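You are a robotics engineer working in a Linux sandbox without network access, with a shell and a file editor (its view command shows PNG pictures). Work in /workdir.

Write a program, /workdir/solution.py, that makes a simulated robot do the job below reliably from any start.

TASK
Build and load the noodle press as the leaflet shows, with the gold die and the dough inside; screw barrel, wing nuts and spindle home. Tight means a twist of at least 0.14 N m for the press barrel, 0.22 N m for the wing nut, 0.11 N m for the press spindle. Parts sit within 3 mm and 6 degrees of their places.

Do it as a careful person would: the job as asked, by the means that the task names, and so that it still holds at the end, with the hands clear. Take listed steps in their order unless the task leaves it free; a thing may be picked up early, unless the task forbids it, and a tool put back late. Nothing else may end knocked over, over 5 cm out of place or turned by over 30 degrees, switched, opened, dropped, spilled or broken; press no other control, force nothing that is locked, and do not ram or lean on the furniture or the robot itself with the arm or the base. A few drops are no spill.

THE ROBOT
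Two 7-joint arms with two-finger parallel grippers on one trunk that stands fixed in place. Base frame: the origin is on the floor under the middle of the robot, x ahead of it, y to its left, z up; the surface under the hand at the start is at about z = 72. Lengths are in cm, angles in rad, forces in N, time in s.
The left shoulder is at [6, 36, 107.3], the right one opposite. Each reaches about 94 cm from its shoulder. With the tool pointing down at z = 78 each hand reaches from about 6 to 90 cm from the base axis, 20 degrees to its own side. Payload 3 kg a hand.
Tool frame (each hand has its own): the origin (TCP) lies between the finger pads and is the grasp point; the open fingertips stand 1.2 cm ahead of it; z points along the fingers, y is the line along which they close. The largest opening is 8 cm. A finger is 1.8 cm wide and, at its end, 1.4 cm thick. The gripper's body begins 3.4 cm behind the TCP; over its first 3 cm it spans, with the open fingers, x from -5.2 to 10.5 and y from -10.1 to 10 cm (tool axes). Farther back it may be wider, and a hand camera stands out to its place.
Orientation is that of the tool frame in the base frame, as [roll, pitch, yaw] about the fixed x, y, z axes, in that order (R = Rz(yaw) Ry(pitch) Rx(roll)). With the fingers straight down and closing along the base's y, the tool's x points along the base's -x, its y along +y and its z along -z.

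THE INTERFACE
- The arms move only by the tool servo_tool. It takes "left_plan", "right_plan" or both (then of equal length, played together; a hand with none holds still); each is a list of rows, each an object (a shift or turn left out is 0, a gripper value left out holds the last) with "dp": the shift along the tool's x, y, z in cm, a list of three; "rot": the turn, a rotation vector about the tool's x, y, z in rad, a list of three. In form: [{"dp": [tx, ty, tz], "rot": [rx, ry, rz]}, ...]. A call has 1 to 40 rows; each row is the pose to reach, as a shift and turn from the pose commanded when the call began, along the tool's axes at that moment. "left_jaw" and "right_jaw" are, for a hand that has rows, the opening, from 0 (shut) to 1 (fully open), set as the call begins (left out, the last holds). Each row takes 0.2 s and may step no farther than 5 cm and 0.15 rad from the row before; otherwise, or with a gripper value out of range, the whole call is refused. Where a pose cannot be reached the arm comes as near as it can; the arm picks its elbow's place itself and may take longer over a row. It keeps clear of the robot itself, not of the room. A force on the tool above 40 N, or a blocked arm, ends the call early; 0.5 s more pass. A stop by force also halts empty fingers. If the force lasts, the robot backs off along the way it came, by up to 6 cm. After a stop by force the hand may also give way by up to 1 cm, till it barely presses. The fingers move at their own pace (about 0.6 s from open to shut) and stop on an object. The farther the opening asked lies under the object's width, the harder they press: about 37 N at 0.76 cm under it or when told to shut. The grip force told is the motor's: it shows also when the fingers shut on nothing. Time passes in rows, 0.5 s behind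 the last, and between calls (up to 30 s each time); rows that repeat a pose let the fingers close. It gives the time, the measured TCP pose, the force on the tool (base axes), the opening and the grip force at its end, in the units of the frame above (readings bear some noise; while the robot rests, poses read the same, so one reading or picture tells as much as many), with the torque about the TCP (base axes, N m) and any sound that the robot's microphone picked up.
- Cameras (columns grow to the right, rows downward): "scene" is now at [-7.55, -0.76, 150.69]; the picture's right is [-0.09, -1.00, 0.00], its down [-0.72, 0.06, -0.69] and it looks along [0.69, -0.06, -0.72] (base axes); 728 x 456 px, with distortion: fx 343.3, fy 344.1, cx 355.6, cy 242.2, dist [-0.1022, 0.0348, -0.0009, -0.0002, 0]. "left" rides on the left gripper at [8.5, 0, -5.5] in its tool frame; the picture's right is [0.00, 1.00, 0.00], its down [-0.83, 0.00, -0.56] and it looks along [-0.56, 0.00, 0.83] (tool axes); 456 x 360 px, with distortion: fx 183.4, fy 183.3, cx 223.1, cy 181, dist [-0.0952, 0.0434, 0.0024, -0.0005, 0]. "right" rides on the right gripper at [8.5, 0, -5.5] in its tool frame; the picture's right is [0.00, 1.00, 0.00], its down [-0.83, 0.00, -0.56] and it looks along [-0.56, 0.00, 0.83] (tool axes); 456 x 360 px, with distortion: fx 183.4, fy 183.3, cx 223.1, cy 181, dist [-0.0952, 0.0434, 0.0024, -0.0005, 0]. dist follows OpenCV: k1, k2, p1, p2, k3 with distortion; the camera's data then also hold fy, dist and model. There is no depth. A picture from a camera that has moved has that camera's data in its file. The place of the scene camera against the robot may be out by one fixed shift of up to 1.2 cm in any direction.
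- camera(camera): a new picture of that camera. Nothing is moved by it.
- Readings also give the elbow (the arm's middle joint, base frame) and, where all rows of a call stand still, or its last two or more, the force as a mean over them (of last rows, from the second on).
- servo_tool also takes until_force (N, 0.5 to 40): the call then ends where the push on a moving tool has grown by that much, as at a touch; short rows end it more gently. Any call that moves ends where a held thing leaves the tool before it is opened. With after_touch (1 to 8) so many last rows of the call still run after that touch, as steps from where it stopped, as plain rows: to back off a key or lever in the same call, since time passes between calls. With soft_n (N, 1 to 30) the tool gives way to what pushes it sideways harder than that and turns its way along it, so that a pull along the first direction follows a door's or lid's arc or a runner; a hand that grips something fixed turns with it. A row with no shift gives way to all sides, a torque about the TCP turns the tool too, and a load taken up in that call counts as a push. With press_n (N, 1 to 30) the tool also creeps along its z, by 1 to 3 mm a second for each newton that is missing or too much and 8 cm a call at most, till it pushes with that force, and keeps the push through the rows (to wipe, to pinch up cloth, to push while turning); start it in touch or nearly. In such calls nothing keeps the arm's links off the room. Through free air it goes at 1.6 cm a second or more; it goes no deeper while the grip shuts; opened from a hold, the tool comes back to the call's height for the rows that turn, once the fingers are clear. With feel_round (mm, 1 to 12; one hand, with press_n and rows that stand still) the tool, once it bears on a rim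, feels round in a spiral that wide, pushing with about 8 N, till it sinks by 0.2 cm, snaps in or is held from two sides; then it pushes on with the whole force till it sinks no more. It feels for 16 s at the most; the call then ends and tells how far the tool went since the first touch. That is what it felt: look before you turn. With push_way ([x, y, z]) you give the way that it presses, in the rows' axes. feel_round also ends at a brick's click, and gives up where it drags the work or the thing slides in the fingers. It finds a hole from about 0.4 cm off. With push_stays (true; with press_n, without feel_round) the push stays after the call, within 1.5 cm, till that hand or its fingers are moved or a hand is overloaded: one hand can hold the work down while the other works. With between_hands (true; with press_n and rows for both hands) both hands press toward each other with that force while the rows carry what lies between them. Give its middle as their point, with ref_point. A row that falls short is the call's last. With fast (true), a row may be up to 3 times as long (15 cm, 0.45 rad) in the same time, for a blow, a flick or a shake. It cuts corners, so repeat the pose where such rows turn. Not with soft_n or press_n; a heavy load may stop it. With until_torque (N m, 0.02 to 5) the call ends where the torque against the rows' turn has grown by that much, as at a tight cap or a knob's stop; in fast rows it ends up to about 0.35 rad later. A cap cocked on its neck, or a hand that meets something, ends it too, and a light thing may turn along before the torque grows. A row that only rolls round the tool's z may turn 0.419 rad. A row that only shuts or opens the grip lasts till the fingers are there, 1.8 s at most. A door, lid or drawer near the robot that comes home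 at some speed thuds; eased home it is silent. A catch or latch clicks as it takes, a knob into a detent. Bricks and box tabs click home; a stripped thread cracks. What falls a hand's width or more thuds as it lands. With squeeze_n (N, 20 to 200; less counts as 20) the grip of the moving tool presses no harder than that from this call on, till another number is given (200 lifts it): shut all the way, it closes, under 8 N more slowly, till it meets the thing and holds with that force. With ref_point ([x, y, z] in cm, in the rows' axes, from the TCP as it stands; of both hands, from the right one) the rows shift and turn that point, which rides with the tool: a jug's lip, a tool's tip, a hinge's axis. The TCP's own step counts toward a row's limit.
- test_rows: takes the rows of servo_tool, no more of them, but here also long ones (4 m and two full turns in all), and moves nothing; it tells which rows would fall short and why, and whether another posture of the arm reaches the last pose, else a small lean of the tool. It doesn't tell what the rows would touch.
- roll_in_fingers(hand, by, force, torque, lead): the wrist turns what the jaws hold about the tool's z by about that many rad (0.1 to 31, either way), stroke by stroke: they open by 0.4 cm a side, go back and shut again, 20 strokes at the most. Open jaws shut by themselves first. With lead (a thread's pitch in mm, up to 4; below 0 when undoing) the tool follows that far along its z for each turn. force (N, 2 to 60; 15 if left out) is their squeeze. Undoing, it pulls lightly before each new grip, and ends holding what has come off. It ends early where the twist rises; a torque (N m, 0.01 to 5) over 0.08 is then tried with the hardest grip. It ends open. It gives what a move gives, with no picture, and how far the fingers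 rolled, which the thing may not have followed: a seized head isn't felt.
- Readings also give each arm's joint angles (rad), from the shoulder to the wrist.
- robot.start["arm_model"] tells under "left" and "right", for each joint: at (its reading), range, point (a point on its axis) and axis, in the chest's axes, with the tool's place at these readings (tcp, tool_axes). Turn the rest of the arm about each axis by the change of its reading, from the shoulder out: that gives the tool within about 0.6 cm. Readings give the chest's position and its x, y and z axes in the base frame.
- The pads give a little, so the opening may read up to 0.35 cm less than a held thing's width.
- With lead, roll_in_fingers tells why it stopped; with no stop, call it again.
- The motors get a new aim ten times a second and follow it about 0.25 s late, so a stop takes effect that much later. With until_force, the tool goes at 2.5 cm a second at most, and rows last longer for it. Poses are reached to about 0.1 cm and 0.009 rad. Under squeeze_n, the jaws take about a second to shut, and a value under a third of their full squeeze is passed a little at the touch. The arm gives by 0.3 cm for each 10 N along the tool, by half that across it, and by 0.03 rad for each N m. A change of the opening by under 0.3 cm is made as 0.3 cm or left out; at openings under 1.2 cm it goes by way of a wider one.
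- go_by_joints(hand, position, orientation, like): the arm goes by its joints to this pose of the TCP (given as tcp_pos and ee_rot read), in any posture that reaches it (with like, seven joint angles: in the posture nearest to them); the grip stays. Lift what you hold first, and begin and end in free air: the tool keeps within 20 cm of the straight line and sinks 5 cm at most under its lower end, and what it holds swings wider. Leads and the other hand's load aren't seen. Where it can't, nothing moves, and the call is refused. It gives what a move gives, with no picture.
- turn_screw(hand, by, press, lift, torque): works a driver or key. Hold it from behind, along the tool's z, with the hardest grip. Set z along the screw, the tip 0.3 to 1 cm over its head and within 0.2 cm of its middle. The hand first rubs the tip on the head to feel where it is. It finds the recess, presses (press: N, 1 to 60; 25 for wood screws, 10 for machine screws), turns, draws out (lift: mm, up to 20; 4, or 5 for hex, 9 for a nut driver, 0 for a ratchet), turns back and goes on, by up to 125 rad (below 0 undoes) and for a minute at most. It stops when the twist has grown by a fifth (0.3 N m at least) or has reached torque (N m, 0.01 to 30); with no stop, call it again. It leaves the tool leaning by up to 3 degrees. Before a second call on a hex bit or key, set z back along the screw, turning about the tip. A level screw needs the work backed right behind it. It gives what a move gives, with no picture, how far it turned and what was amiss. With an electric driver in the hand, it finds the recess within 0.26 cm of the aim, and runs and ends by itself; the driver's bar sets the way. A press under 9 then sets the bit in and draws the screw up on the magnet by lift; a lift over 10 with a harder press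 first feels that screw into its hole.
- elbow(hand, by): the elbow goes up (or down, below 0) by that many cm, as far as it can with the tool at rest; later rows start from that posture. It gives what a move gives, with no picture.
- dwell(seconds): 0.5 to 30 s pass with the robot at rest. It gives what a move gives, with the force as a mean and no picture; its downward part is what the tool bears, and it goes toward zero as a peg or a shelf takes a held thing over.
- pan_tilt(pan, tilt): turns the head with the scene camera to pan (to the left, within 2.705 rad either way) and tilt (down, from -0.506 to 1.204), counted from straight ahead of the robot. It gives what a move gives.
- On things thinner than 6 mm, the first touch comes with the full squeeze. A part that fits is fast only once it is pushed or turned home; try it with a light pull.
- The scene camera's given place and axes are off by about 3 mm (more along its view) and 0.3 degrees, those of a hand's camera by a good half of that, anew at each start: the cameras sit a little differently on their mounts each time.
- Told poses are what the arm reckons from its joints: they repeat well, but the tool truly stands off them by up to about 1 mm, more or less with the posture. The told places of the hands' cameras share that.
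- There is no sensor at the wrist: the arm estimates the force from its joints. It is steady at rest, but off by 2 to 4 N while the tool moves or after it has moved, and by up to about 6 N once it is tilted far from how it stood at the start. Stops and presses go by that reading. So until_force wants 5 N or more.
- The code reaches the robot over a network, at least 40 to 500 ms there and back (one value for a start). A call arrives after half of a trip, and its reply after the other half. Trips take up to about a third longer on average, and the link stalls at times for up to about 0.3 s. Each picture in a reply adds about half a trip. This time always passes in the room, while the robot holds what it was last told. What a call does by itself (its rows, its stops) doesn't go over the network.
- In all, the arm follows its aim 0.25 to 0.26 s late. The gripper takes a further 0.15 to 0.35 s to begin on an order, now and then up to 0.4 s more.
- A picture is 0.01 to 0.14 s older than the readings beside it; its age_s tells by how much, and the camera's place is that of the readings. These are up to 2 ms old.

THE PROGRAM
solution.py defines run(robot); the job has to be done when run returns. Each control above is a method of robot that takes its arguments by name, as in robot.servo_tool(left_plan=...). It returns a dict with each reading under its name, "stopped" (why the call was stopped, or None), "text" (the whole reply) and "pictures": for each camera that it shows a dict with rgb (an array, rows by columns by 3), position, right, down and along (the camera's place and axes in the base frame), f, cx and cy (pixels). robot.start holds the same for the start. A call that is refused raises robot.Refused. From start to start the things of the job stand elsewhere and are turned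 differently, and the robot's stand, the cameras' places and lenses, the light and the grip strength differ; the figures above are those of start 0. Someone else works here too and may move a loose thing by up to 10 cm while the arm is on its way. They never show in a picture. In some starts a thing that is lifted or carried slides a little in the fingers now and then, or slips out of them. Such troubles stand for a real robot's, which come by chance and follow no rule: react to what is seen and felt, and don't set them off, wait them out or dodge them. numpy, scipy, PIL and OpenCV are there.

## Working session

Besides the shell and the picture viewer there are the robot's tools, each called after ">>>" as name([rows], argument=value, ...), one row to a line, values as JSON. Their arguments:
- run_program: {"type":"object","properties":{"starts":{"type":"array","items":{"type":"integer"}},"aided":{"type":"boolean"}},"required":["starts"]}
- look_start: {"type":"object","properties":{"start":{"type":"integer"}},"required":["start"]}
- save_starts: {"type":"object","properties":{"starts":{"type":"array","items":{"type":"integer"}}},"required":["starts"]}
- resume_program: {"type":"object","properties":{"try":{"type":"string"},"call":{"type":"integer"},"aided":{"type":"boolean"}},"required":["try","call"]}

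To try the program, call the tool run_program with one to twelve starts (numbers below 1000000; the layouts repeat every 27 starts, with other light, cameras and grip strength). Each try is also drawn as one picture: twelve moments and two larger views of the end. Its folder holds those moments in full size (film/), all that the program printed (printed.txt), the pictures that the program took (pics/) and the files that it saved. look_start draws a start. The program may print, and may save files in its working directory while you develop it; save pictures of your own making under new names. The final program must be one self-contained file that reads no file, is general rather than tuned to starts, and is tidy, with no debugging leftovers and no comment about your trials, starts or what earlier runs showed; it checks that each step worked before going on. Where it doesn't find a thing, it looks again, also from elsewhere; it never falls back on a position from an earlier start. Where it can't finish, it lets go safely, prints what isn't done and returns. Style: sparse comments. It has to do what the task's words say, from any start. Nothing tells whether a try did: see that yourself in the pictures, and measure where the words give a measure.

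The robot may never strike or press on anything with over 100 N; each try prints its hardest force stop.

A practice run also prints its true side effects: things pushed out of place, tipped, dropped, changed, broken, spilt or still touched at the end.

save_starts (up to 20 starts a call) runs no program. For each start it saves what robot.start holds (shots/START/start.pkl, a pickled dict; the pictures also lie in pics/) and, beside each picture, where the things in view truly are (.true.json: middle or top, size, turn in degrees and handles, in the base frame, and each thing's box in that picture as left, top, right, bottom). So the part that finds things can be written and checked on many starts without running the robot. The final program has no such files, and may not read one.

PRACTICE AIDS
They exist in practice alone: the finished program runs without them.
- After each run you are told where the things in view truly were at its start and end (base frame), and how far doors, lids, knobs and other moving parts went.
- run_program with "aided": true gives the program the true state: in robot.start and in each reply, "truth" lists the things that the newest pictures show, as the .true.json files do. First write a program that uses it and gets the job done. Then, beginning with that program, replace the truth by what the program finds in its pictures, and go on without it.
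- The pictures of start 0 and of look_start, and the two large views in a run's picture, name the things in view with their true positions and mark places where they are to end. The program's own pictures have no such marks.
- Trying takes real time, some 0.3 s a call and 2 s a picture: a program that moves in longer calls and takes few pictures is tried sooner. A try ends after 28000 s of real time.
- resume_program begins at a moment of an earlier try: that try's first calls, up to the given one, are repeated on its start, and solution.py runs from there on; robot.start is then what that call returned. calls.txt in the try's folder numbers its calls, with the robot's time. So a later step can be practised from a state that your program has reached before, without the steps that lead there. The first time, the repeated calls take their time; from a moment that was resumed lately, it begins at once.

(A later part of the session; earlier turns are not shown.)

```bash
cd /workdir && cat src/40_planning.py
```

```text
# ---------------------------------------------------------------- choosing grasps and resting places

FIXED = ('board', 'rails', 'block', 'leaflet', 'stand')
ROUND = ('cup', 'die', 'barrel', 'dough', 'piston', 'spindle')
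BARS = ('bridge', 'yoke')
SEAT_HEIGHT = {'cup': 2.8, 'bridge': 7.4, 'die': 8.1, 'barrel': 10.5, 'dough': 10.2, 'piston': 13.3, 'yoke': 16.2,
               'nut': 17.85, 'spindle': 18.5}

# axis: the part's axis along which the fingers close (None: across a round part); rise: the TCP above the anchor
Hold = namedtuple('Hold', 'axis anchor rise width opening use cost pinch', defaults=('', 0, False))
STANDING_HOLDS = {
    'cup': [Hold(None, (0, 0, 0), 1.0, 5.5, 7.4, 'seat')],
    'bridge': [Hold(Y, (x, 0, 0), 0.6, 5.8, 7.6, '', abs(x)) for x in (0, -2.5, 2.5, -4.5, 4.5)]
    + [Hold(Y, (0, y, 0), 0.65, 1.75, 2.5, 'seat', 0, True) for y in (-2.03, 2.03)],
    'die': [Hold(None, (0, 0, 0), 1.05, 3.6, 5.2, 'seat')],
    'barrel': [Hold(None, (0, 0, 0), 2.3, 4.0, 6.0, 'seat'), Hold(None, (0, 0, 0), 2.8, 5.3, 7.0, '', 9)],
    'dough': [Hold(None, (0, 0, 0), 1.0, 2.75, 4.6, 'seat')],
    'piston': [Hold(None, (0, 0, 0), 1.5, 1.68, 3.6, 'seat'), Hold(None, (0, 0, 0), 0.0, 3.2, 4.8, '', 4)],
    'yoke': [Hold(Y, (x, 0, 0), 0.8, 3.0, 4.6, 'seat' if abs(x) < 3 else '', abs(x)) for x in (0, -2.5, 2.5, -5, 5, -7, 7)],
    'nut': [Hold(X, (0, 0, 0), 0.85, 3.8, 5.2, 'seat')],
    'spindle': [Hold(None, (0, 0, 2.35), 0.45, 4.2, 6.2, 'seat')],
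}
LYING_HOLDS = {
    'cup': [Hold(None, (0, 0, 0.6), 0.2, 5.3, 7.4, 'tip up')],
    'bridge': [Hold(Z, (x, 0, -0.3), 2.0, 1.0, 3.0) for x in (-3.5, 3.5)],
    'die': [Hold(None, (0, 0, 0.3), 0.2, 3.6, 5.2, 'tip up')],
    'barrel': [Hold(None, (0, 0, 1.2), 0.2, 4.0, 6.2, 'tip up')],
    'dough': [Hold(None, (0, 0, 0.4), 0.1, 2.75, 4.6, 'tip up')],
    'piston': [Hold(None, (0, 0, 1.0), 0.1, 1.68, 3.8, 'tip up'), Hold(None, (0, 0, -0.7), 0.2, 3.2, 4.8, '', 2)],
    'yoke': [Hold(Z, (0, 0, 0), 1.0, 1.2, 3.2)],
    'nut': [Hold(Z, (0, 0, -0.25), 0.0, 1.56, 4.0), Hold(X, (0, 0, 0.75), 0.0, 3.7, 5.2, 'tip up', 3)],
    'spindle': [Hold(None, (0, 0, 2.45), 0.1, 4.2, 6.2, 'tip up', 1), Hold(None, (0, 0, 0.3), 0.4, 1.0, 3.4),
                Hold(Z, (0, 0, 2.35), 1.95, 1.6, 3.8, '', 6)],
}
Grasp = namedtuple('Grasp', 'hand T hold opening in_hand cost')
Move = namedtuple('Move', 'grasp place cost')


def standing(part):
    return abs(part.up[2]) > 0.7


def floor_height(points, world):
    """The height of the table, board or stand base under each point."""
    height = np.full(points.shape[:-1], TABLE)
    for thing in world:
        if thing.kind in ('board', 'stand'):
            plate = thing.shape.solids[0]
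            local = carry(plate.to_local @ inv(thing.T), points)
            top = carry(thing.T, plate.corners)[:, 2].max()
            height = np.where((np.abs(local[..., :2]) < plate.half[:2] + 0.1).all(-1), np.maximum(height, top), height)
    return height


def tip_room(T, openings, world):
    tips = np.concatenate([placed(T, paired(TIPS, o))[..., :3] for o in openings], -2)
    return (tips[..., 2] - floor_height(tips, world)).min(-1)


def bulk(hand, T):
    spare, _, arm = posture(hand, T)
    return spare, np.concatenate([placed(T, PALM), arm], -2)


def room(balls, world):
    """Clearance from the things and the table."""
    return np.minimum(clearance(balls, world), (balls[..., 2] - balls[..., 3]).min(-1) - TABLE)


def strain(hand, T, opening, world):
    """How awkward each tool pose is; infinite where it is out of reach or touches something."""
    cost = np.full(len(T), np.inf)
    spare, balls = bulk(hand, T)
    ok = np.flatnonzero(spare > 0)
    if len(ok):
        gap = room(balls[ok], world)
        fingers = placed(T[ok], paired(FINGER, np.broadcast_to(opening, len(T))[ok]))
        play = clearance(fingers, [t for t in world if t.kind != 'board'])
        cost[ok] = np.where((gap < 0.3) | (play < 0.05), np.inf,
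                            5 * (1.5 - gap).clip(0) + 25 * (0.8 - gap).clip(0) + 12 * (0.6 - play).clip(0)
                            + 2 * (2 - spare[ok]).clip(0))
    return cost


def grasp_poses(part, hold, pitches, turn_step, twists=(0,), backs=(0,)):
    """Tool poses for one hold, with the twist of the fingers against the part, the pitch and the shortfall."""
    axis = part.T[:3, 2]
    upward = axis * np.sign(axis[2]) if standing(part) else Z
    if hold.axis is None and standing(part):
        closings, twists = unit(across(level(np.arange(0, 2 * np.pi - 0.01, turn_step)), upward)), (0,)
    else:
        along = np.cross(Z, axis) if hold.axis is None else part.T[:3, :3] @ hold.axis
        closings = np.outer([1, -1], unit(across(along, upward)))
    index, twist, pitch, back = (a.ravel() for a in np.meshgrid(range(len(closings)), twists, pitches, backs))
    y = np.einsum('nij,nj->ni', turn(np.outer(twist, Z)), closings[index])
    z = np.einsum('nij,nj->ni', turn(y * pitch[:, None]), -unit(across(Z, y)))
    p = carry(part.T, np.array([hold.anchor], float)) + hold.rise * upward - back[:, None] * unit(across(z, Z))
    return pose(p, np.stack([np.cross(y, z), y, z], -1)), twist, pitch, back


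def grasps(part, world, hands, use=None, fine=False, most=40):
    """The workable grasps of a part, best first. With use, only those for seating it or for tipping it up."""
    found = []
    for hold in (STANDING_HOLDS if standing(part) else LYING_HOLDS)[part.kind]:
        if hold.use != use and (use or hold.pinch):
            continue
        pitches = np.radians([0] if use == 'seat' else [-51, -47, -43, 43, 47, 51] if use else
                             np.arange(-50, 51, 2.5 if fine else 12.5))
        twists = np.radians(np.arange(-45, 46, 3)) if fine and part.kind in ('nut', 'spindle', 'yoke') else (0,)
        T, twist, pitch, back = grasp_poses(part, hold, pitches, np.radians(3 if fine else 15), twists,
                                            (0, 0.5) if fine else (0,))
        opening = np.minimum(hold.opening + 1.5 * np.abs(twist), 8)
        lift = (0.08 - tip_room(T, (opening, hold.width), world)).clip(0)
        T[:, 2, 3] += lift
        anchor = carry(part.T, np.array([hold.anchor], float))[0]
        lowest_tip = placed(T, paired(TIPS, hold.width))[..., 2].min(-1)
        too_high = (lowest_tip - anchor[2] - max(0, hold.rise - 1.1) + 0.3).clip(0)
        base = hold.cost + 4 * np.abs(pitch) * (not use) + 14 * np.abs(twist) + 8 * back + 3 * lift + 15 * too_high
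        keep = np.flatnonzero((too_high < 0.55) & ((use != 'tip up') | (T[:, :3, 2] @ part.T[:3, 2] < 0)))
        for hand in hands:
            cost = base[keep] + strain(hand, T[keep], opening[keep], world)
            order = np.argsort(cost)[:min(most, np.isfinite(cost).sum())]
            if not len(order):
                continue
            way = shifted(T[keep[order], None], np.outer([0, 1.2, 2.5, 5], Z))
            wide = np.repeat(opening[keep[order], None], 4, 1)
            free = np.isfinite(strain(hand, way.reshape(-1, 4, 4), wide.ravel(), world)).reshape(-1, 4)
            free &= clearance(placed(way, PALM), [part]) > 0.1
            free &= hold.pinch | (clearance(placed(way, paired(FINGER, wide)), [part]) > -0.1)
            for i in order[free.all(1)]:
                k = keep[i]
                gripped = pose(anchor) @ spin(twist[k]) @ pose(-anchor) @ part.T
                found.append(Grasp(hand, T[k], hold, opening[k], inv(T[k]) @ gripped, cost[i]))
    return sorted(found, key=lambda g: g.cost)


def any_grasps(part, world):
    found = grasps(part, world, SIDES)
    if not found or found[0].cost > 12:
        found = sorted(found + grasps(part, world, SIDES, fine=True), key=lambda g: g.cost)
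    return found


def seats(kind, stand, stud=0.0):
    """The poses in which a part sits right on the stand."""
    turns = np.array([0, np.pi]) if kind in BARS else np.arange(48) * np.pi / 24
    return stand.T @ pose([stud, 0, SEAT_HEIGHT[kind]]) @ spin(turns)


def finished_press(stand):
    return [Thing(kind, seats(kind, stand)[0]) for kind in ('cup', 'bridge', 'barrel', 'yoke')]


def seat_strain(hand, in_hand, width, targets, world):
    """How awkward it is to bring the held part down to each target, as far as the fingers go."""
    T = targets @ inv(in_hand)
    things = [t for t in world if t.kind not in ('cup', 'die', 'barrel', 'dough', 'piston') or norm(t.p - targets[0, :3, 3]) > 8]
    rise = np.clip(95 - T[0, 2, 3], 1, 9)
    return np.max([strain(hand, shifted(T, h * Z), width + 0.8, things) for h in (0.7, rise / 2, rise)], 0)


def seating_hands(kind, targets, world):
    """The hands that can best seat this kind of part."""
    sample = Thing(kind, targets[0])
    costs = dict.fromkeys(SIDES, np.inf)
    for hold, hand in itertools.product([h for h in STANDING_HOLDS[kind] if h.use == 'seat'], SIDES):
        for T in grasp_poses(sample, hold, [0], np.pi)[0]:
            costs[hand] = min(costs[hand], seat_strain(hand, inv(T) @ sample.T, hold.width, targets, world).min())
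    return [hand for hand in SIDES if costs[hand] < min(costs.values()) + 3]


def resting_poses(part, world, upright):
    """Where the part could be put down, and a cost for each pose."""
    headings = spin(np.arange(24) * np.pi / 12)
    R = part.T[:3, :3]
    if upright:
        R = turn(swing(R[:, 2], Z)) @ R
        headings = headings @ spin(-heading(R))
    if part.kind == 'spindle' and upright:
        block = next(t for t in world if t.kind == 'block')
        return shifted(headings @ pose(R=R), block.p + 4.0 * Z), np.zeros(24)
    board = next(t for t in world if t.kind == 'board')
    others = [t for t in world if t is not board]
    grid = np.array([(x, y, 0) for x in np.arange(-29, 29.1, 1.45) for y in np.arange(-12.5, 7, 1.3)])
    spots = carry(board.T, grid) - (part.shape.corners @ R.T)[:, 2].min() * Z
    spots = spots[clearance(np.c_[spots, np.full(len(spots), 2.0)][:, None], others) > 0]
    poses = shifted(headings @ pose(R=R), spots[:, None])
    hull = part.shape.hull[::2]
    outline = carry(poses[:, :1] if part.kind in ROUND and upright else poses, hull[(hull @ R.T)[:, 2] < 1.5])
    edge = (board.shape.solids[0].half[:2] - np.abs(carry(inv(board.T), outline))[..., :2]).min((-1, -2))
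    gap = clearance(np.concatenate([outline, np.full(outline.shape[:-1] + (1,), 0.4)], -1), others)
    overhang = 3.5 if part.kind in BARS else -0.8
    cost = np.where((gap < 0.4) | (edge < -overhang), np.inf, 3 * (2.4 - gap).clip(0) + 2 * (1.5 - edge).clip(0))
    cost = np.broadcast_to(cost + 0.08 * norm(spots - part.p)[:, None], poses.shape[:2])
    return poses[np.isfinite(cost)], cost[np.isfinite(cost)]


def following_grasps(kind, T, use, world):
    """The grasps for this use on a part resting at T, in the part's frame, with their openings."""
    sample, found = Thing(kind, T), []
    for hold in (STANDING_HOLDS if standing(sample) else LYING_HOLDS)[kind]:
        if hold.use == use and hold.anchor[0] == 0:
            G = grasp_poses(sample, hold, np.radians([-47, 47] if use == 'tip up' else [0]), np.pi / 2)[0]
            G[:, 2, 3] += (0.08 - tip_room(G, (hold.width,), [t for t in world if t.kind == 'board'])).clip(0)
            found += [(inv(T) @ g, hold.opening) for g in G if use == 'seat' or g[:3, 2] @ T[:3, 2] < 0 < g[2, 0]]
    return found


def place_strain(grasp, poses, world, slants):
    """Tool poses that put the held part down, if need be slanted toward how it was taken, and how awkward each is."""
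    cost, best = np.full(len(poses), np.inf), poses.copy()
    level_poses, centre = poses @ inv(grasp.in_hand), poses[:, :3, 3]
    lean = swing(level_poses[:, :3, 2], -Z)
    for slant in slants:
        T = pose(centre + 0.7 * slant * Z, turn(unit(lean) * slant)) @ pose(-centre) @ level_poses
        drop = (0.03 - tip_room(T, (grasp.opening, grasp.hold.width), world)).clip(0)
        T[:, 2, 3] += drop
        here = strain(grasp.hand, T, grasp.opening, world) + 16 * slant + np.where(drop > 0.7, np.inf, 10 * drop)
        best[here < cost], cost = T[here < cost], np.minimum(cost, here)
        if np.min(cost) < 2:
            break
    return best, cost + 3 * norm(lean)


def plan_move(part, world, options, upright, follow=None, future=()):
    """The best way to put the part down elsewhere. follow: the hands and the use of the grasp that is to come next."""
    later = [*world, *future]
    poses, base = resting_poses(part, later, upright) if options else ([], None)
    if not len(poses):
        return None
    nexts = list(itertools.product(follow[0], following_grasps(part.kind, poses[0], follow[1], world))) if follow else []
    if nexts:
        near = np.any([posture(hand, poses @ G)[0] > 0.5 for hand, (G, _) in nexts], 0)
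        poses, base = poses[near], base[near]
    slants = (0, 0.13, 0.26) if upright and part.kind != 'spindle' else (0,)
    best, tried, after = None, [], np.full(len(poses), np.nan if nexts else 0.0)
    for grasp in options:
        if not len(poses) or len(tried) >= 10 or best and (grasp.cost > best.cost - 4 or len(tried) >= 4):
            break
        if any(g.hand == grasp.hand and g.hold is grasp.hold and g.T[2, :3] @ grasp.T[2, :3] > 0.995
               and (part.kind in ROUND and standing(part) or g.T[:3, 1] @ grasp.T[:3, 1] > 0.9) for g in tried):
            continue
        tried.append(grasp)
        spare, roll, _ = posture(grasp.hand, poses @ inv(grasp.in_hand))
        cost = grasp.cost + base + 0.8 * np.abs(roll - posture(grasp.hand, grasp.T)[1])
        order = np.flatnonzero(spare > -1)[np.argsort(cost[spare > -1])][:1500]
        for batch in np.split(order, range(150, len(order), 300)):
            if not len(batch) or best and cost[batch[0]] > best.cost - 4:
                break
            new = batch[np.isnan(after[batch])]
            if len(new):
                after[new] = np.min([strain(hand, poses[new] @ G, opening, later) for hand, (G, opening) in nexts], 0)
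            batch = batch[np.isfinite(after[batch])]
            if len(batch):
                T, total = place_strain(grasp, poses[batch], world, slants)
                total += cost[batch] + after[batch]
                if total.min() < (best.cost if best else np.inf):
                    best = Move(grasp, T[total.argmin()], total.min())
    return best


def plan_step(part, world, hands, targets, future=()):
    """The next thing to do with a part: a grasp to seat it (no place), or a move that brings that nearer."""
    if part.up[2] > 0.997 and targets is not None:
        for grasp in grasps(part, world, hands, 'seat')[:12]:
            if grasp.cost < 22 and np.isfinite(seat_strain(grasp.hand, grasp.in_hand, grasp.hold.width, targets, world)).any():
                return Move(grasp, None, grasp.cost)
    if part.up[2] < -0.7 or part.kind in BARS and not standing(part):
        return None
    if standing(part):
        upright, use = True, 'seat'
    else:
        move = plan_move(part, world, grasps(part, world, SIDES, 'tip up'), True, (hands, 'seat'), future)
        if move and move.cost < 30:
            return move
        upright, use = False, 'tip up'
    options = any_grasps(part, world)
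    return (plan_move(part, world, options, upright, (hands, use), future)
            or plan_move(part, world, options, upright, (list(SIDES), use), future))


def stand_strain(stand):
    """How hard it is for the right hand to work over the stand's middle, and for either hand over its studs."""
    def spare(hand, x, z):
        return posture(hand, tool(carry(stand.T, np.array([[x, 0, z]]))[0], 0.0))[0]

    studs = min(max(spare(hand, x, 21) for hand in SIDES) for x in (-POST, POST))
    return 25 * max(0, 1.0 - spare('right', 0, 23.5)) + 25 * max(0, 0.45 - studs)


def plan_shift(stand, home, world, part=None):
    """Plans to lift the stand by one post and slide it, so that it is in reach and the part can be grasped."""
    others = [t for t in world if t is not stand]
    options = grasps(part, [t for t in others if t is not part], SIDES, fine=True, most=700) if part else []
    balls = np.array([bulk(g.hand, g.T)[1] for g in options[:1500]])
    base = np.array([g.cost for g in options[:1500]])
    rim = stand.shape.hull[stand.shape.hull[:, 2] < 1.3]
    loose = [t for t in others if t.kind != 'board']

    def rim_gap(T):
        return clearance(placed(T, np.c_[rim, np.zeros(len(rim))])[None], loose)[0]

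    def worth(T):
        moved = Thing('stand', T)
        cost = stand_strain(moved) + np.clip(6 * (norm(T[:3, 3] - home) - 4.6), 0, 6 if part else 30)
        if part:
            gap = clearance(balls, [moved]) if len(balls) else np.zeros(0)
            cost += np.min(base + 5 * (1.5 - gap).clip(0) + 25 * (0.9 - gap).clip(0) + 30 * (gap < 0.4), initial=99)
        return cost

    best, least = None, worth(stand.T) - 3
    for end in (-1, 1):
        post, pivot = carry(stand.T, np.array([[end * POST, 0, 15.2], [-end * 10, 0, 15.2]]))
        T = tool(post, np.arange(24) * np.pi / 12)
        grips = [(strain(hand, T, 3.2, others) + np.abs(posture(hand, T)[1] + 0.8) * 0.3, hand) for hand in SIDES]
        costs, hand = min(grips, key=lambda g: g[0].min())
        for dx, dy in itertools.product((0, -2, -4, -6), np.arange(-9, 9.1, 1.0)) if np.isfinite(costs.min()) else ():
            step = np.array([dx, dy, 0.0])
            motion = pose(post + step, turn(swing(unit(post - pivot), unit(post + step - pivot)))) @ pose(-post)
            grip = T[costs.argmin()]
            if rim_gap(motion @ stand.T) < min(0.5, rim_gap(stand.T) - 0.1) or posture(hand, motion @ grip)[0] < 0.3:
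                continue
            cost = worth(motion @ stand.T) + 0.4 * abs(dy) + 1.2 * abs(dx)
            if cost < least:
                best, least = Move(Grasp(hand, grip, None, 3.2, inv(grip) @ stand.T, 0), motion @ grip, cost), cost
    return best
```

```bash
cd /workdir && cat src/50_view.py src/55_find.py
```

```text
# ---------------------------------------------------------------- pictures

# log(R/G), log(G/B) and log brightness, and their spreads, once the board has been scaled to BOARD_RGB
BOARD_RGB = np.array([140, 160, 80])
TINTS = {
    'green': (-0.13, 0.62, 4.8, 0.03, 0.05, 0.35), 'wood': (0.21, 0.67, 4.85, 0.035, 0.055, 0.35),
    'pale': (0.08, 0.43, 5.15, 0.04, 0.06, 0.22), 'steel': (0.04, 0.47, 4.7, 0.09, 0.15, 0.5),
    'black': (0.05, 0.3, 3.5, 0.1, 0.18, 0.35), 'red': (1.0, 0.45, 4.4, 0.33, 0.13, 0.4),
    'gold': (0.3, 1.2, 4.5, 0.11, 0.27, 0.45), 'blue': (-0.32, -0.06, 4.05, 0.17, 0.13, 0.35),
    'yellow': (0.16, 0.79, 5.0, 0.04, 0.06, 0.22), 'orange': (0.6, 1.25, 4.3, 0.09, 0.3, 0.3),
    'teal': (-0.58, 0.42, 4.6, 0.16, 0.06, 0.25)}
METAL = ('steel', 'pale', 'black')
LOOKS = {'board': ('green',), 'stand': ('pale',), 'bridge': ('red',), 'yoke': ('teal',), 'cup': ('blue',),
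         'piston': ('orange',), 'die': ('gold',), 'spindle': ('black',), 'ribbon die': ('pale',), 'barrel': METAL,
         'dough': ('yellow',), 'nut': METAL, 'leaflet': METAL}
TONES = np.array([[0.33, 1, 0], [0.33, -1, 0.8], [0.33, 0, -0.8]], np.float32)
FAINT_EDGE = 3.5
PALM_SLOPE = 0.68
# share: the part of the outline that the pictures bear out; sight: how much outline they show
Fit = namedtuple('Fit', 'thing share sight')


def lookup(image, uv):
    flat = uv.astype(np.float32).reshape(len(uv), -1, 2)
    return cv2.remap(image, flat, None, cv2.INTER_LINEAR).reshape(*uv.shape[:-1], -1)


class Lens:
    """What has been learnt about a hand's camera: how it sits off its told place, and its colour gains."""

    def __init__(self):
        self.offset, self.gain = np.zeros(3), np.ones(3)


class View:
    def __init__(self, picture, tool_pose, opening, lens):
        self.picture, self.tool, self.lens = picture, tool_pose, lens
        self.axes = np.array([picture['right'], picture['down'], picture['along']], float)
        self.size = np.array([picture['rgb'].shape[1], int(picture['cy'] + PALM_SLOPE * picture['fy'])])
        self.fingers = [Thing('finger', tool_pose @ spin(a) @ pose([0, opening / 2, 0])) for a in (0, np.pi)]

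    @property
    def eye(self):
        return self.picture['position'] + self.tool[:3, :3] @ self.lens.offset

    def smoothed(self, sigma):
        return cv2.GaussianBlur((self.picture['rgb'] * self.lens.gain).astype(np.float32), (0, 0), sigma)

    @cached_property
    def slopes(self):
        tones = self.smoothed(0.7) @ TONES
        return [cv2.Sobel(tones, cv2.CV_32F, dx, 1 - dx, scale=1 / 8) for dx in (1, 0)]

    @cached_property
    def grain(self):
        """The edges' direction as a doubled angle, weighted by how plain they are."""
        gx, gy = self.slopes
        xx, yy, xy = dot(gx, gx), dot(gy, gy), dot(gx, gy)
        return cv2.GaussianBlur(np.dstack([xx - yy, 2 * xy]) / (xx + yy + FAINT_EDGE ** 2)[..., None], (0, 0), 0.8)

    @cached_property
    def tints(self):
        r, g, b = np.moveaxis(np.log(self.smoothed(0.7) + 12), -1, 0)
        features = np.dstack([r - g, g - b, (r + g + b) / 3])
        odds = {name: (1 + dot(*[(features - np.float32(t[:3])) / np.float32(t[3:])] * 2) / 8) ** -5.5 / np.float32(np.prod(t[3:]))
                for name, t in TINTS.items()}
        total = sum(odds.values()) + 1e-3
        return {name: (odd / total).astype(np.float16) for name, odd in odds.items()}

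    def likeness(self, kind):
        return sum(self.tints[name].astype(np.float32) for name in LOOKS[kind])

    def project(self, points):
        local = (points - self.eye) @ self.axes.T
        depth = np.maximum(local[..., 2], 0.5)
        x, y = np.clip(local[..., 0] / depth, -3, 3), np.clip(local[..., 1] / depth, -3, 3)
        r2 = np.minimum(x * x + y * y, 4)
        k1, k2, p1, p2, k3 = self.picture['dist']
        radial = 1 + r2 * (k1 + r2 * (k2 + r2 * k3))
        u = (x * radial + 2 * p1 * x * y + p2 * (r2 + 2 * x * x)) * self.picture['f'] + self.picture['cx']
        v = (y * radial + 2 * p2 * x * y + p1 * (r2 + 2 * y * y)) * self.picture['fy'] + self.picture['cy']
        return np.stack([u, v], -1)

    def sees(self, points, things):
        uv = self.project(points)
        seen = ((uv > 4) & (uv < self.size - 5)).all(1) & ((points - self.eye) @ self.axes[2] > 2)
        rays = unit(points - self.eye)
        for thing in things:
            near = np.flatnonzero(seen & (norm(across(thing.p - self.eye, rays)) < thing.shape.radius + 0.2))
            if len(near) and thing.kind != 'board':
                local = carry(inv(thing.T), np.vstack([self.eye, points[near]]))
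                for solid in thing.shape.solids:
                    seen[near] &= ~solid.hides(local[1:], local[0], 0.1)
        return seen

    def outline(self, thing):
        """Indexes of the thing's edge points that would show as edges."""
        shape, eye = thing.shape, carry(inv(thing.T), self.eye[None])[0]
        rays = eye - shape.points
        front1, front2 = dot(shape.faces1, rays) > 0, dot(shape.faces2, rays) > 0
        index = np.flatnonzero((front1 != front2) | shape.sharp & front1)
        for solid in shape.solids:
            index = index[~solid.hides(shape.points[index], eye, -0.03)]
        return index

    def edges(self, thing, index):
        """The pixels of edge points, the edges' normals there and how much each counts."""
        points = carry(thing.T, thing.shape.points[index])
        uv = self.project(points)
        along = (self.project(points + 0.02 * thing.shape.tangents[index] @ thing.T[:3, :3].T) - uv) / 0.02
        return points, uv, unit(along[:, ::-1] * [-1, 1]), np.minimum(norm(along) * thing.shape.lengths[index] / 4, 1.5)

    def crossings(self, uv, normals, reach):
        """Offsets and strengths of the picture's edges along each normal."""
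        steps = np.arange(-reach, reach + 1.0)
        gx, gy = (lookup(slope, uv[:, None] + steps[:, None] * normals[:, None]) for slope in self.slopes)
        nx, ny = normals.T[..., None, None]
        rise, skew = norm(gx * nx + gy * ny), norm(gy * nx - gx * ny)
        before, here, after = rise[:, :-2], rise[:, 1:-1], rise[:, 2:]
        peak = (here > before) & (here >= after)
        offsets = steps[1:-1] + 0.5 * (before - after) / np.minimum(before - 2 * here + after, -1e-6) * peak
        return offsets, peak * here ** 2 / (here ** 2 + 4 * skew[:, 1:-1] ** 2 + FAINT_EDGE ** 2)

    def uncovered(self, things):
        """A mask of the pixels that the known things and the gripper leave unexplained."""
        mask = np.ones(self.picture['rgb'].shape[:2], np.uint8)
        mask[self.size[1]:] = 0
        for thing in [*things, *self.fingers]:
            for solid in thing.shape.solids if thing.kind != 'board' else ():
                corners = carry(thing.T, solid.corners)
                corners = np.vstack([corners, (corners + np.roll(corners, 1, 0)) / 2])
                corners = corners[(corners - self.eye) @ self.axes[2] > 1]
                if len(corners) > 2:
                    cv2.fillConvexPoly(mask, cv2.convexHull(self.project(corners).round().astype(np.int32)), 0)
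        return cv2.erode(mask, np.ones((3, 3), np.uint8)).astype(np.float32)


def moved(T, step):
    return pose(T[:3, 3] + step[..., :3], turn(step[..., 3:]) @ T[:3, :3])


def fit(thing, views, world, slack, spreads=(0.3, 0.15, 0.06, 0.0), basis=np.eye(3), bare=False):
    """Draws the thing's edges onto those of the pictures. slack: how far it may be off, along and about the basis."""
    frame = np.kron(np.eye(2), basis) * slack
    start, total, share, sight = thing.T, np.zeros(6), 0.0, 0.0
    for spread in spreads:
        thing = Thing(thing.kind, moved(start, frame @ total))
        nudged = moved(start, (total + 1e-3 * np.eye(6)) @ frame.T)
        sets = []
        for view in views:
            index = view.outline(thing)
            index = index[view.sees(carry(thing.T, thing.shape.points[index]), [] if bare else [*world, *view.fingers])]
            if len(index) > 3:
                points, uv, normals, weights = view.edges(thing, index)
                rates = dot(view.project(carry(nudged, thing.shape.points[index])) - uv, normals).T / 1e-3
                sigma = 0.8 + spread * view.picture['f'] / norm(points - view.eye).mean()
                sets.append((rates, weights, sigma, *view.crossings(uv, normals, int(2.5 * sigma) + 2)))
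        step = np.zeros(6)
        for _ in range(5):
            normal, pull, borne, sight = np.eye(6), -total, 0.0, 0.0
            for rates, weights, sigma, offsets, strengths in sets:
                odds = strengths * np.exp(-0.5 * ((offsets - (rates @ step)[:, None]) / sigma) ** 2)
                trust = weights / (odds.sum(1) + 0.25) / (2 * sigma ** 2)
                normal += rates.T @ (rates * (trust * odds.sum(1))[:, None])
                pull = pull + rates.T @ (trust * dot(odds, offsets))
                borne, sight = borne + weights @ odds.max(1), sight + weights.sum()
            step, share = np.linalg.solve(normal, pull), borne / max(sight, 1e-6)
        total = total + step
    return Fit(Thing(thing.kind, moved(start, frame @ total)), share, sight)


# ---------------------------------------------------------------- finding things

GRID = np.stack(np.meshgrid(np.arange(55, 110, 0.5), np.arange(-64, 38, 0.5), [0], indexing='ij'), -1)[:, :, 0]
# the ways a thing can rest: the vertical in its own axes, the height of its middle and the odds against that way
RESTS = {
    'board': [(Z, 0.6, 0)], 'stand': [(Z, 0, 0)], 'ribbon die': [(Z, 0.5, 0)], 'die': [(Z, 0.5, 0)],
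    'bridge': [(Z, 0.8, 0), (-Z, 0.8, 0.2)], 'yoke': [(Z, 0.6, 0), (Y, 1.5, 0.2)],
    'cup': [(Z, 1.8, 0), (-Z, 1.8, 0.15), ((0, 1, 0.07), 2.65, 0.15)],
    'barrel': [(Z, 2.9, 0), (-Z, 2.9, 0.15), ((0, 1, -0.13), 2.4, 0.15)],
    'dough': [(Z, 1.6, 0), (Y, 1.43, 0.15)],
    'piston': [(Z, 1.5, 0), (-Z, 1.5, 0.15), ((0, 1, -0.35), 1.35, 0.15)],
    'nut': [((0.34, 0.94, 0), 0.82, 0), ((-0.34, 0.94, 0), 0.82, 0), (Z, 1.05, 0.1), (-Z, 1.05, 0.15)],
    'spindle': [(Y, 1.93, 0), (-Z, 3.15, 0.15)],
}


def calibrate(views):
    """Sets a camera's colour gains by the green board, and its place by the finger pads."""
    lens = views[0].lens
    r, g, b = pixels = np.vstack([v.picture['rgb'].reshape(-1, 3)[::5] for v in views]).T.astype(float)
    green = (g > r) & (g < 1.3 * r) & (g > 1.4 * b)
    if green.sum() < 500:
        raise Trouble('the green board is not in sight')
    lens.gain = BOARD_RGB / np.median(pixels[:, green], 1)
    pads = [fit(Thing('pads', v.tool), [v], [], [0.3] * 3 + [0] * 3, bare=True).thing for v in views]
    lens.offset = lens.offset - np.median([(inv(v.tool) @ p.T)[:3, 3] for v, p in zip(views, pads)], 0)


def clue_maps(kind, views, known):
    return [np.dstack([v.grain, v.likeness(kind) - 0.35, np.ones_like(v.grain[..., 0])]) * v.uncovered(known)[..., None]
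            for v in views]


def match(thing, shifts, views, maps):
    """For each shift of the thing, how well its edges and colour agree with the pictures."""
    shape, score, sight = thing.shape, np.zeros(len(shifts)), np.zeros(len(shifts))
    core = carry(thing.T, shape.core)
    for view, clues in zip(views, maps):
        if view.sees(core, []).any():
            index = view.outline(thing)
            index = index[::1 + len(index) // (50 if len(shifts) > 1 else 500)]
            points, _, normals, weights = view.edges(thing, index)
            nx, ny = normals.T
            seen = lookup(clues, view.project(np.vstack([points, core]) + shifts[:, None]))
            rim, inside = seen[:, :len(points)], seen[:, len(points):]
            weights = weights / weights.sum()
            score += dot(rim[..., :2], np.c_[nx * nx - ny * ny, 2 * nx * ny]) @ weights
            score += 0.6 * inside[..., 2].mean(1)
            sight += rim[..., 3] @ weights
    return score / (sight + 0.7)


def top_view(views, maps, height):
    """How much each place of the grid looks like the kind, seen on a plane at this height above the table."""
    seen = sum(lookup(clues, v.project(GRID + (TABLE + height) * Z)) for v, clues in zip(views, maps))
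    return (seen[..., 2] + 0.35 * seen[..., 3]) / (seen[..., 3] + 0.2 * min(len(views), 5))


def find_leaflet(views, known):
    """Finds the leaflet by the line along which its foot stands on the table."""
    heat, best, best_score = top_view(views, clue_maps('leaflet', views, known), 0), [], 120
    around = np.moveaxis(np.mgrid[-46:47, -46:47, :1], 0, -1)[:, :, 0] / 2
    for yaw in np.radians(np.arange(-130, -49, 2)):
        along, back, _ = np.moveaxis(around @ turn(yaw * Z), -1, 0)
        scores = cv2.filter2D(heat, -1, (abs(along) < 21) * np.sign(back) * (abs(back) < 2.5), borderType=cv2.BORDER_CONSTANT)
        if scores.max() > best_score:
            foot = GRID[np.unravel_index(scores.argmax(), scores.shape)] + TABLE * Z
            best, best_score = [Thing('leaflet', pose(foot, turn(yaw * Z)))], scores.max()
    return best


def spots(kind, views, maps, near, within):
    """Places on the table where the pictures suggest this kind of thing."""
    heat = top_view(views, maps, 0.8 + RESTS[kind][0][1]) ** 2 * (GRID[..., 0] < 97)
    heat = cv2.GaussianBlur(heat, (0, 0), 0.6 * SHAPES[kind].radius, borderType=cv2.BORDER_CONSTANT)
    if near is not None:
        heat *= norm((GRID - near)[..., :2]) < within
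    found, peak = [], heat.max()
    while len(found) < (6 if LOOKS[kind] is METAL else 3) and heat.max() > max(0.2 * peak, 0.003):
        found.append(GRID[np.unravel_index(heat.argmax(), heat.shape)])
        heat[norm(GRID - found[-1]) < max(3, 0.4 * SHAPES[kind].radius)] = 0
    return found


def nearest_rest(thing):
    rests = [(unit(np.array(up, float)), height, against) for up, height, against in RESTS[thing.kind]]
    if thing.kind in ROUND:
        rests = [(np.r_[norm(up[:2]) * unit(thing.up[:2]), up[2]], height, against) for up, height, against in rests]
    return max(rests, key=lambda rest: rest[0] @ thing.up)


def footing(thing, world):
    """How far the thing floats above the floor, and the way in which the floor rises under it."""
    points = carry(thing.T, thing.shape.points)
    floor = floor_height(points, world)
    rise = across((floor - floor.mean()) @ (points - thing.p), Z)
    return (points[:, 2] - floor).min(), unit(rise) * (np.ptp(floor) > 0.1)


def laid_flat(thing, world):
    up, height, _ = nearest_rest(thing)
    z = thing.p[2] if thing.kind in BARS else floor_height(thing.p[None], world)[0] + height
    return Thing(thing.kind, pose([*thing.p[:2], z], turn(swing(thing.T[:3, :3] @ up, Z)) @ thing.T[:3, :3]))


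def polish(starts, views, known, maps):
    """The best fit of a loose thing from these starts, lying flat or leaning, and its score."""
    kind, tried = starts[0].kind, []
    tilt = min(0.15, 0.7 / starts[0].shape.radius)

    def attempt(start, flat):
        slack = [0.4, 0.4, 0.4 * (kind in BARS), 0, 0, 0.15] if flat else [0.4, 0.4, 0.2, 0.1, 0.1, 0.15]
        thing = fit(laid_flat(start, known) if flat else start, views, known, slack).thing
        gap, rise = footing(thing, known)
        against = nearest_rest(thing)[2] + (0 if flat else 0.02 if rise.any() or kind in BARS else 0.08)
        against += 0.25 * max(-0.15 - gap, (gap - 0.2) * (kind not in BARS), 0)
        tried.append((match(thing, np.zeros((1, 3)), views, maps)[0] - against, thing))

    def best():
        return max(tried, key=lambda t: t[0])[::-1]

    for start in starts:
        attempt(start, True)
    for start in {id(t): t for t in (best()[0], *starts[:3])}.values() if kind not in FIXED else ():
        attempt(start, False)
        rise = footing(start, known)[1]
        for angle in (0.15, 0.3, 0.5) if rise.any() and kind not in BARS else ():
            leaning = Thing(kind, moved(laid_flat(start, known).T, np.r_[0, 0, 0, np.cross(rise, Z) * angle]))
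            attempt(Thing(kind, shifted(leaning.T, -footing(leaning, known)[0] * Z)), False)
    for i, step in enumerate(np.random.default_rng(0).normal(size=(8 * (kind not in FIXED), 6))):
        attempt(Thing(kind, moved(best()[0].T, step * [0.3, 0.3, 0.1, tilt, tilt, tilt])), i % 2 == 0)
    return best()


def find(kind, views, known, near=None, within=3.0):
    """The likeliest thing of this kind that the known things do not account for, and its score."""
    maps, radius, trials = clue_maps(kind, views, known), SHAPES[kind].radius, []
    steps = np.linspace(-1, 1, 9) * (0.9 + 0.25 * radius)
    shifts = np.array(list(itertools.product(steps, steps, (0, 0.7, 1.3) if kind in BARS else (0,))))
    blurs = [0.35 * (steps[1] - steps[0]) * v.picture['f'] / (v.eye[2] - TABLE) for v in views]
    soft = [cv2.GaussianBlur(m, (0, 0), b) * np.float32([np.hypot(1, b / 2)] * 2 + [1, 1]) for m, b in zip(maps, blurs)]
    for spot in spots(kind, views, maps, near, within):
        for up, height, against in RESTS[kind]:
            on_end = abs(up[2]) == 1
            count = 1 if on_end and kind in (*ROUND, 'ribbon die') else 48 if radius > 6 else 20
            start = pose(R=turn(swing(unit(np.array(up, float)), Z)))
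            for yaw in -np.arange(max(count // 2, 1) if on_end else count) * 2 * np.pi / count:
                thing = Thing(kind, shifted(spin(yaw) @ start, spot + (floor_height(spot[None], known)[0] + height) * Z))
                scores = match(thing, shifts, views, soft)
                trials.append((scores.max() - against, Thing(kind, shifted(thing.T, shifts[scores.argmax()]))))
    starts = [thing for _, thing in sorted(trials, key=lambda t: -t[0])[:5]]
    if radius > 6:
        starts = [fit(t, views, known, [2, 2, 0.3, 0.03, 0.03, 0.2], (0.08 * radius, 0.04 * radius)).thing for t in starts[:3]]
    return polish(starts, views, known, maps) if starts else (None, 0)


def furnishings(board):
    """The board with what is fixed on it."""
    if board.T[1, 0] > 0:
        board = Thing('board', board.T @ spin(np.pi))
    return [board, Thing('rails', board.T @ pose([-21.5, 5, 0])), Thing('block', board.T @ pose([26, 9.5, 0]))]
```

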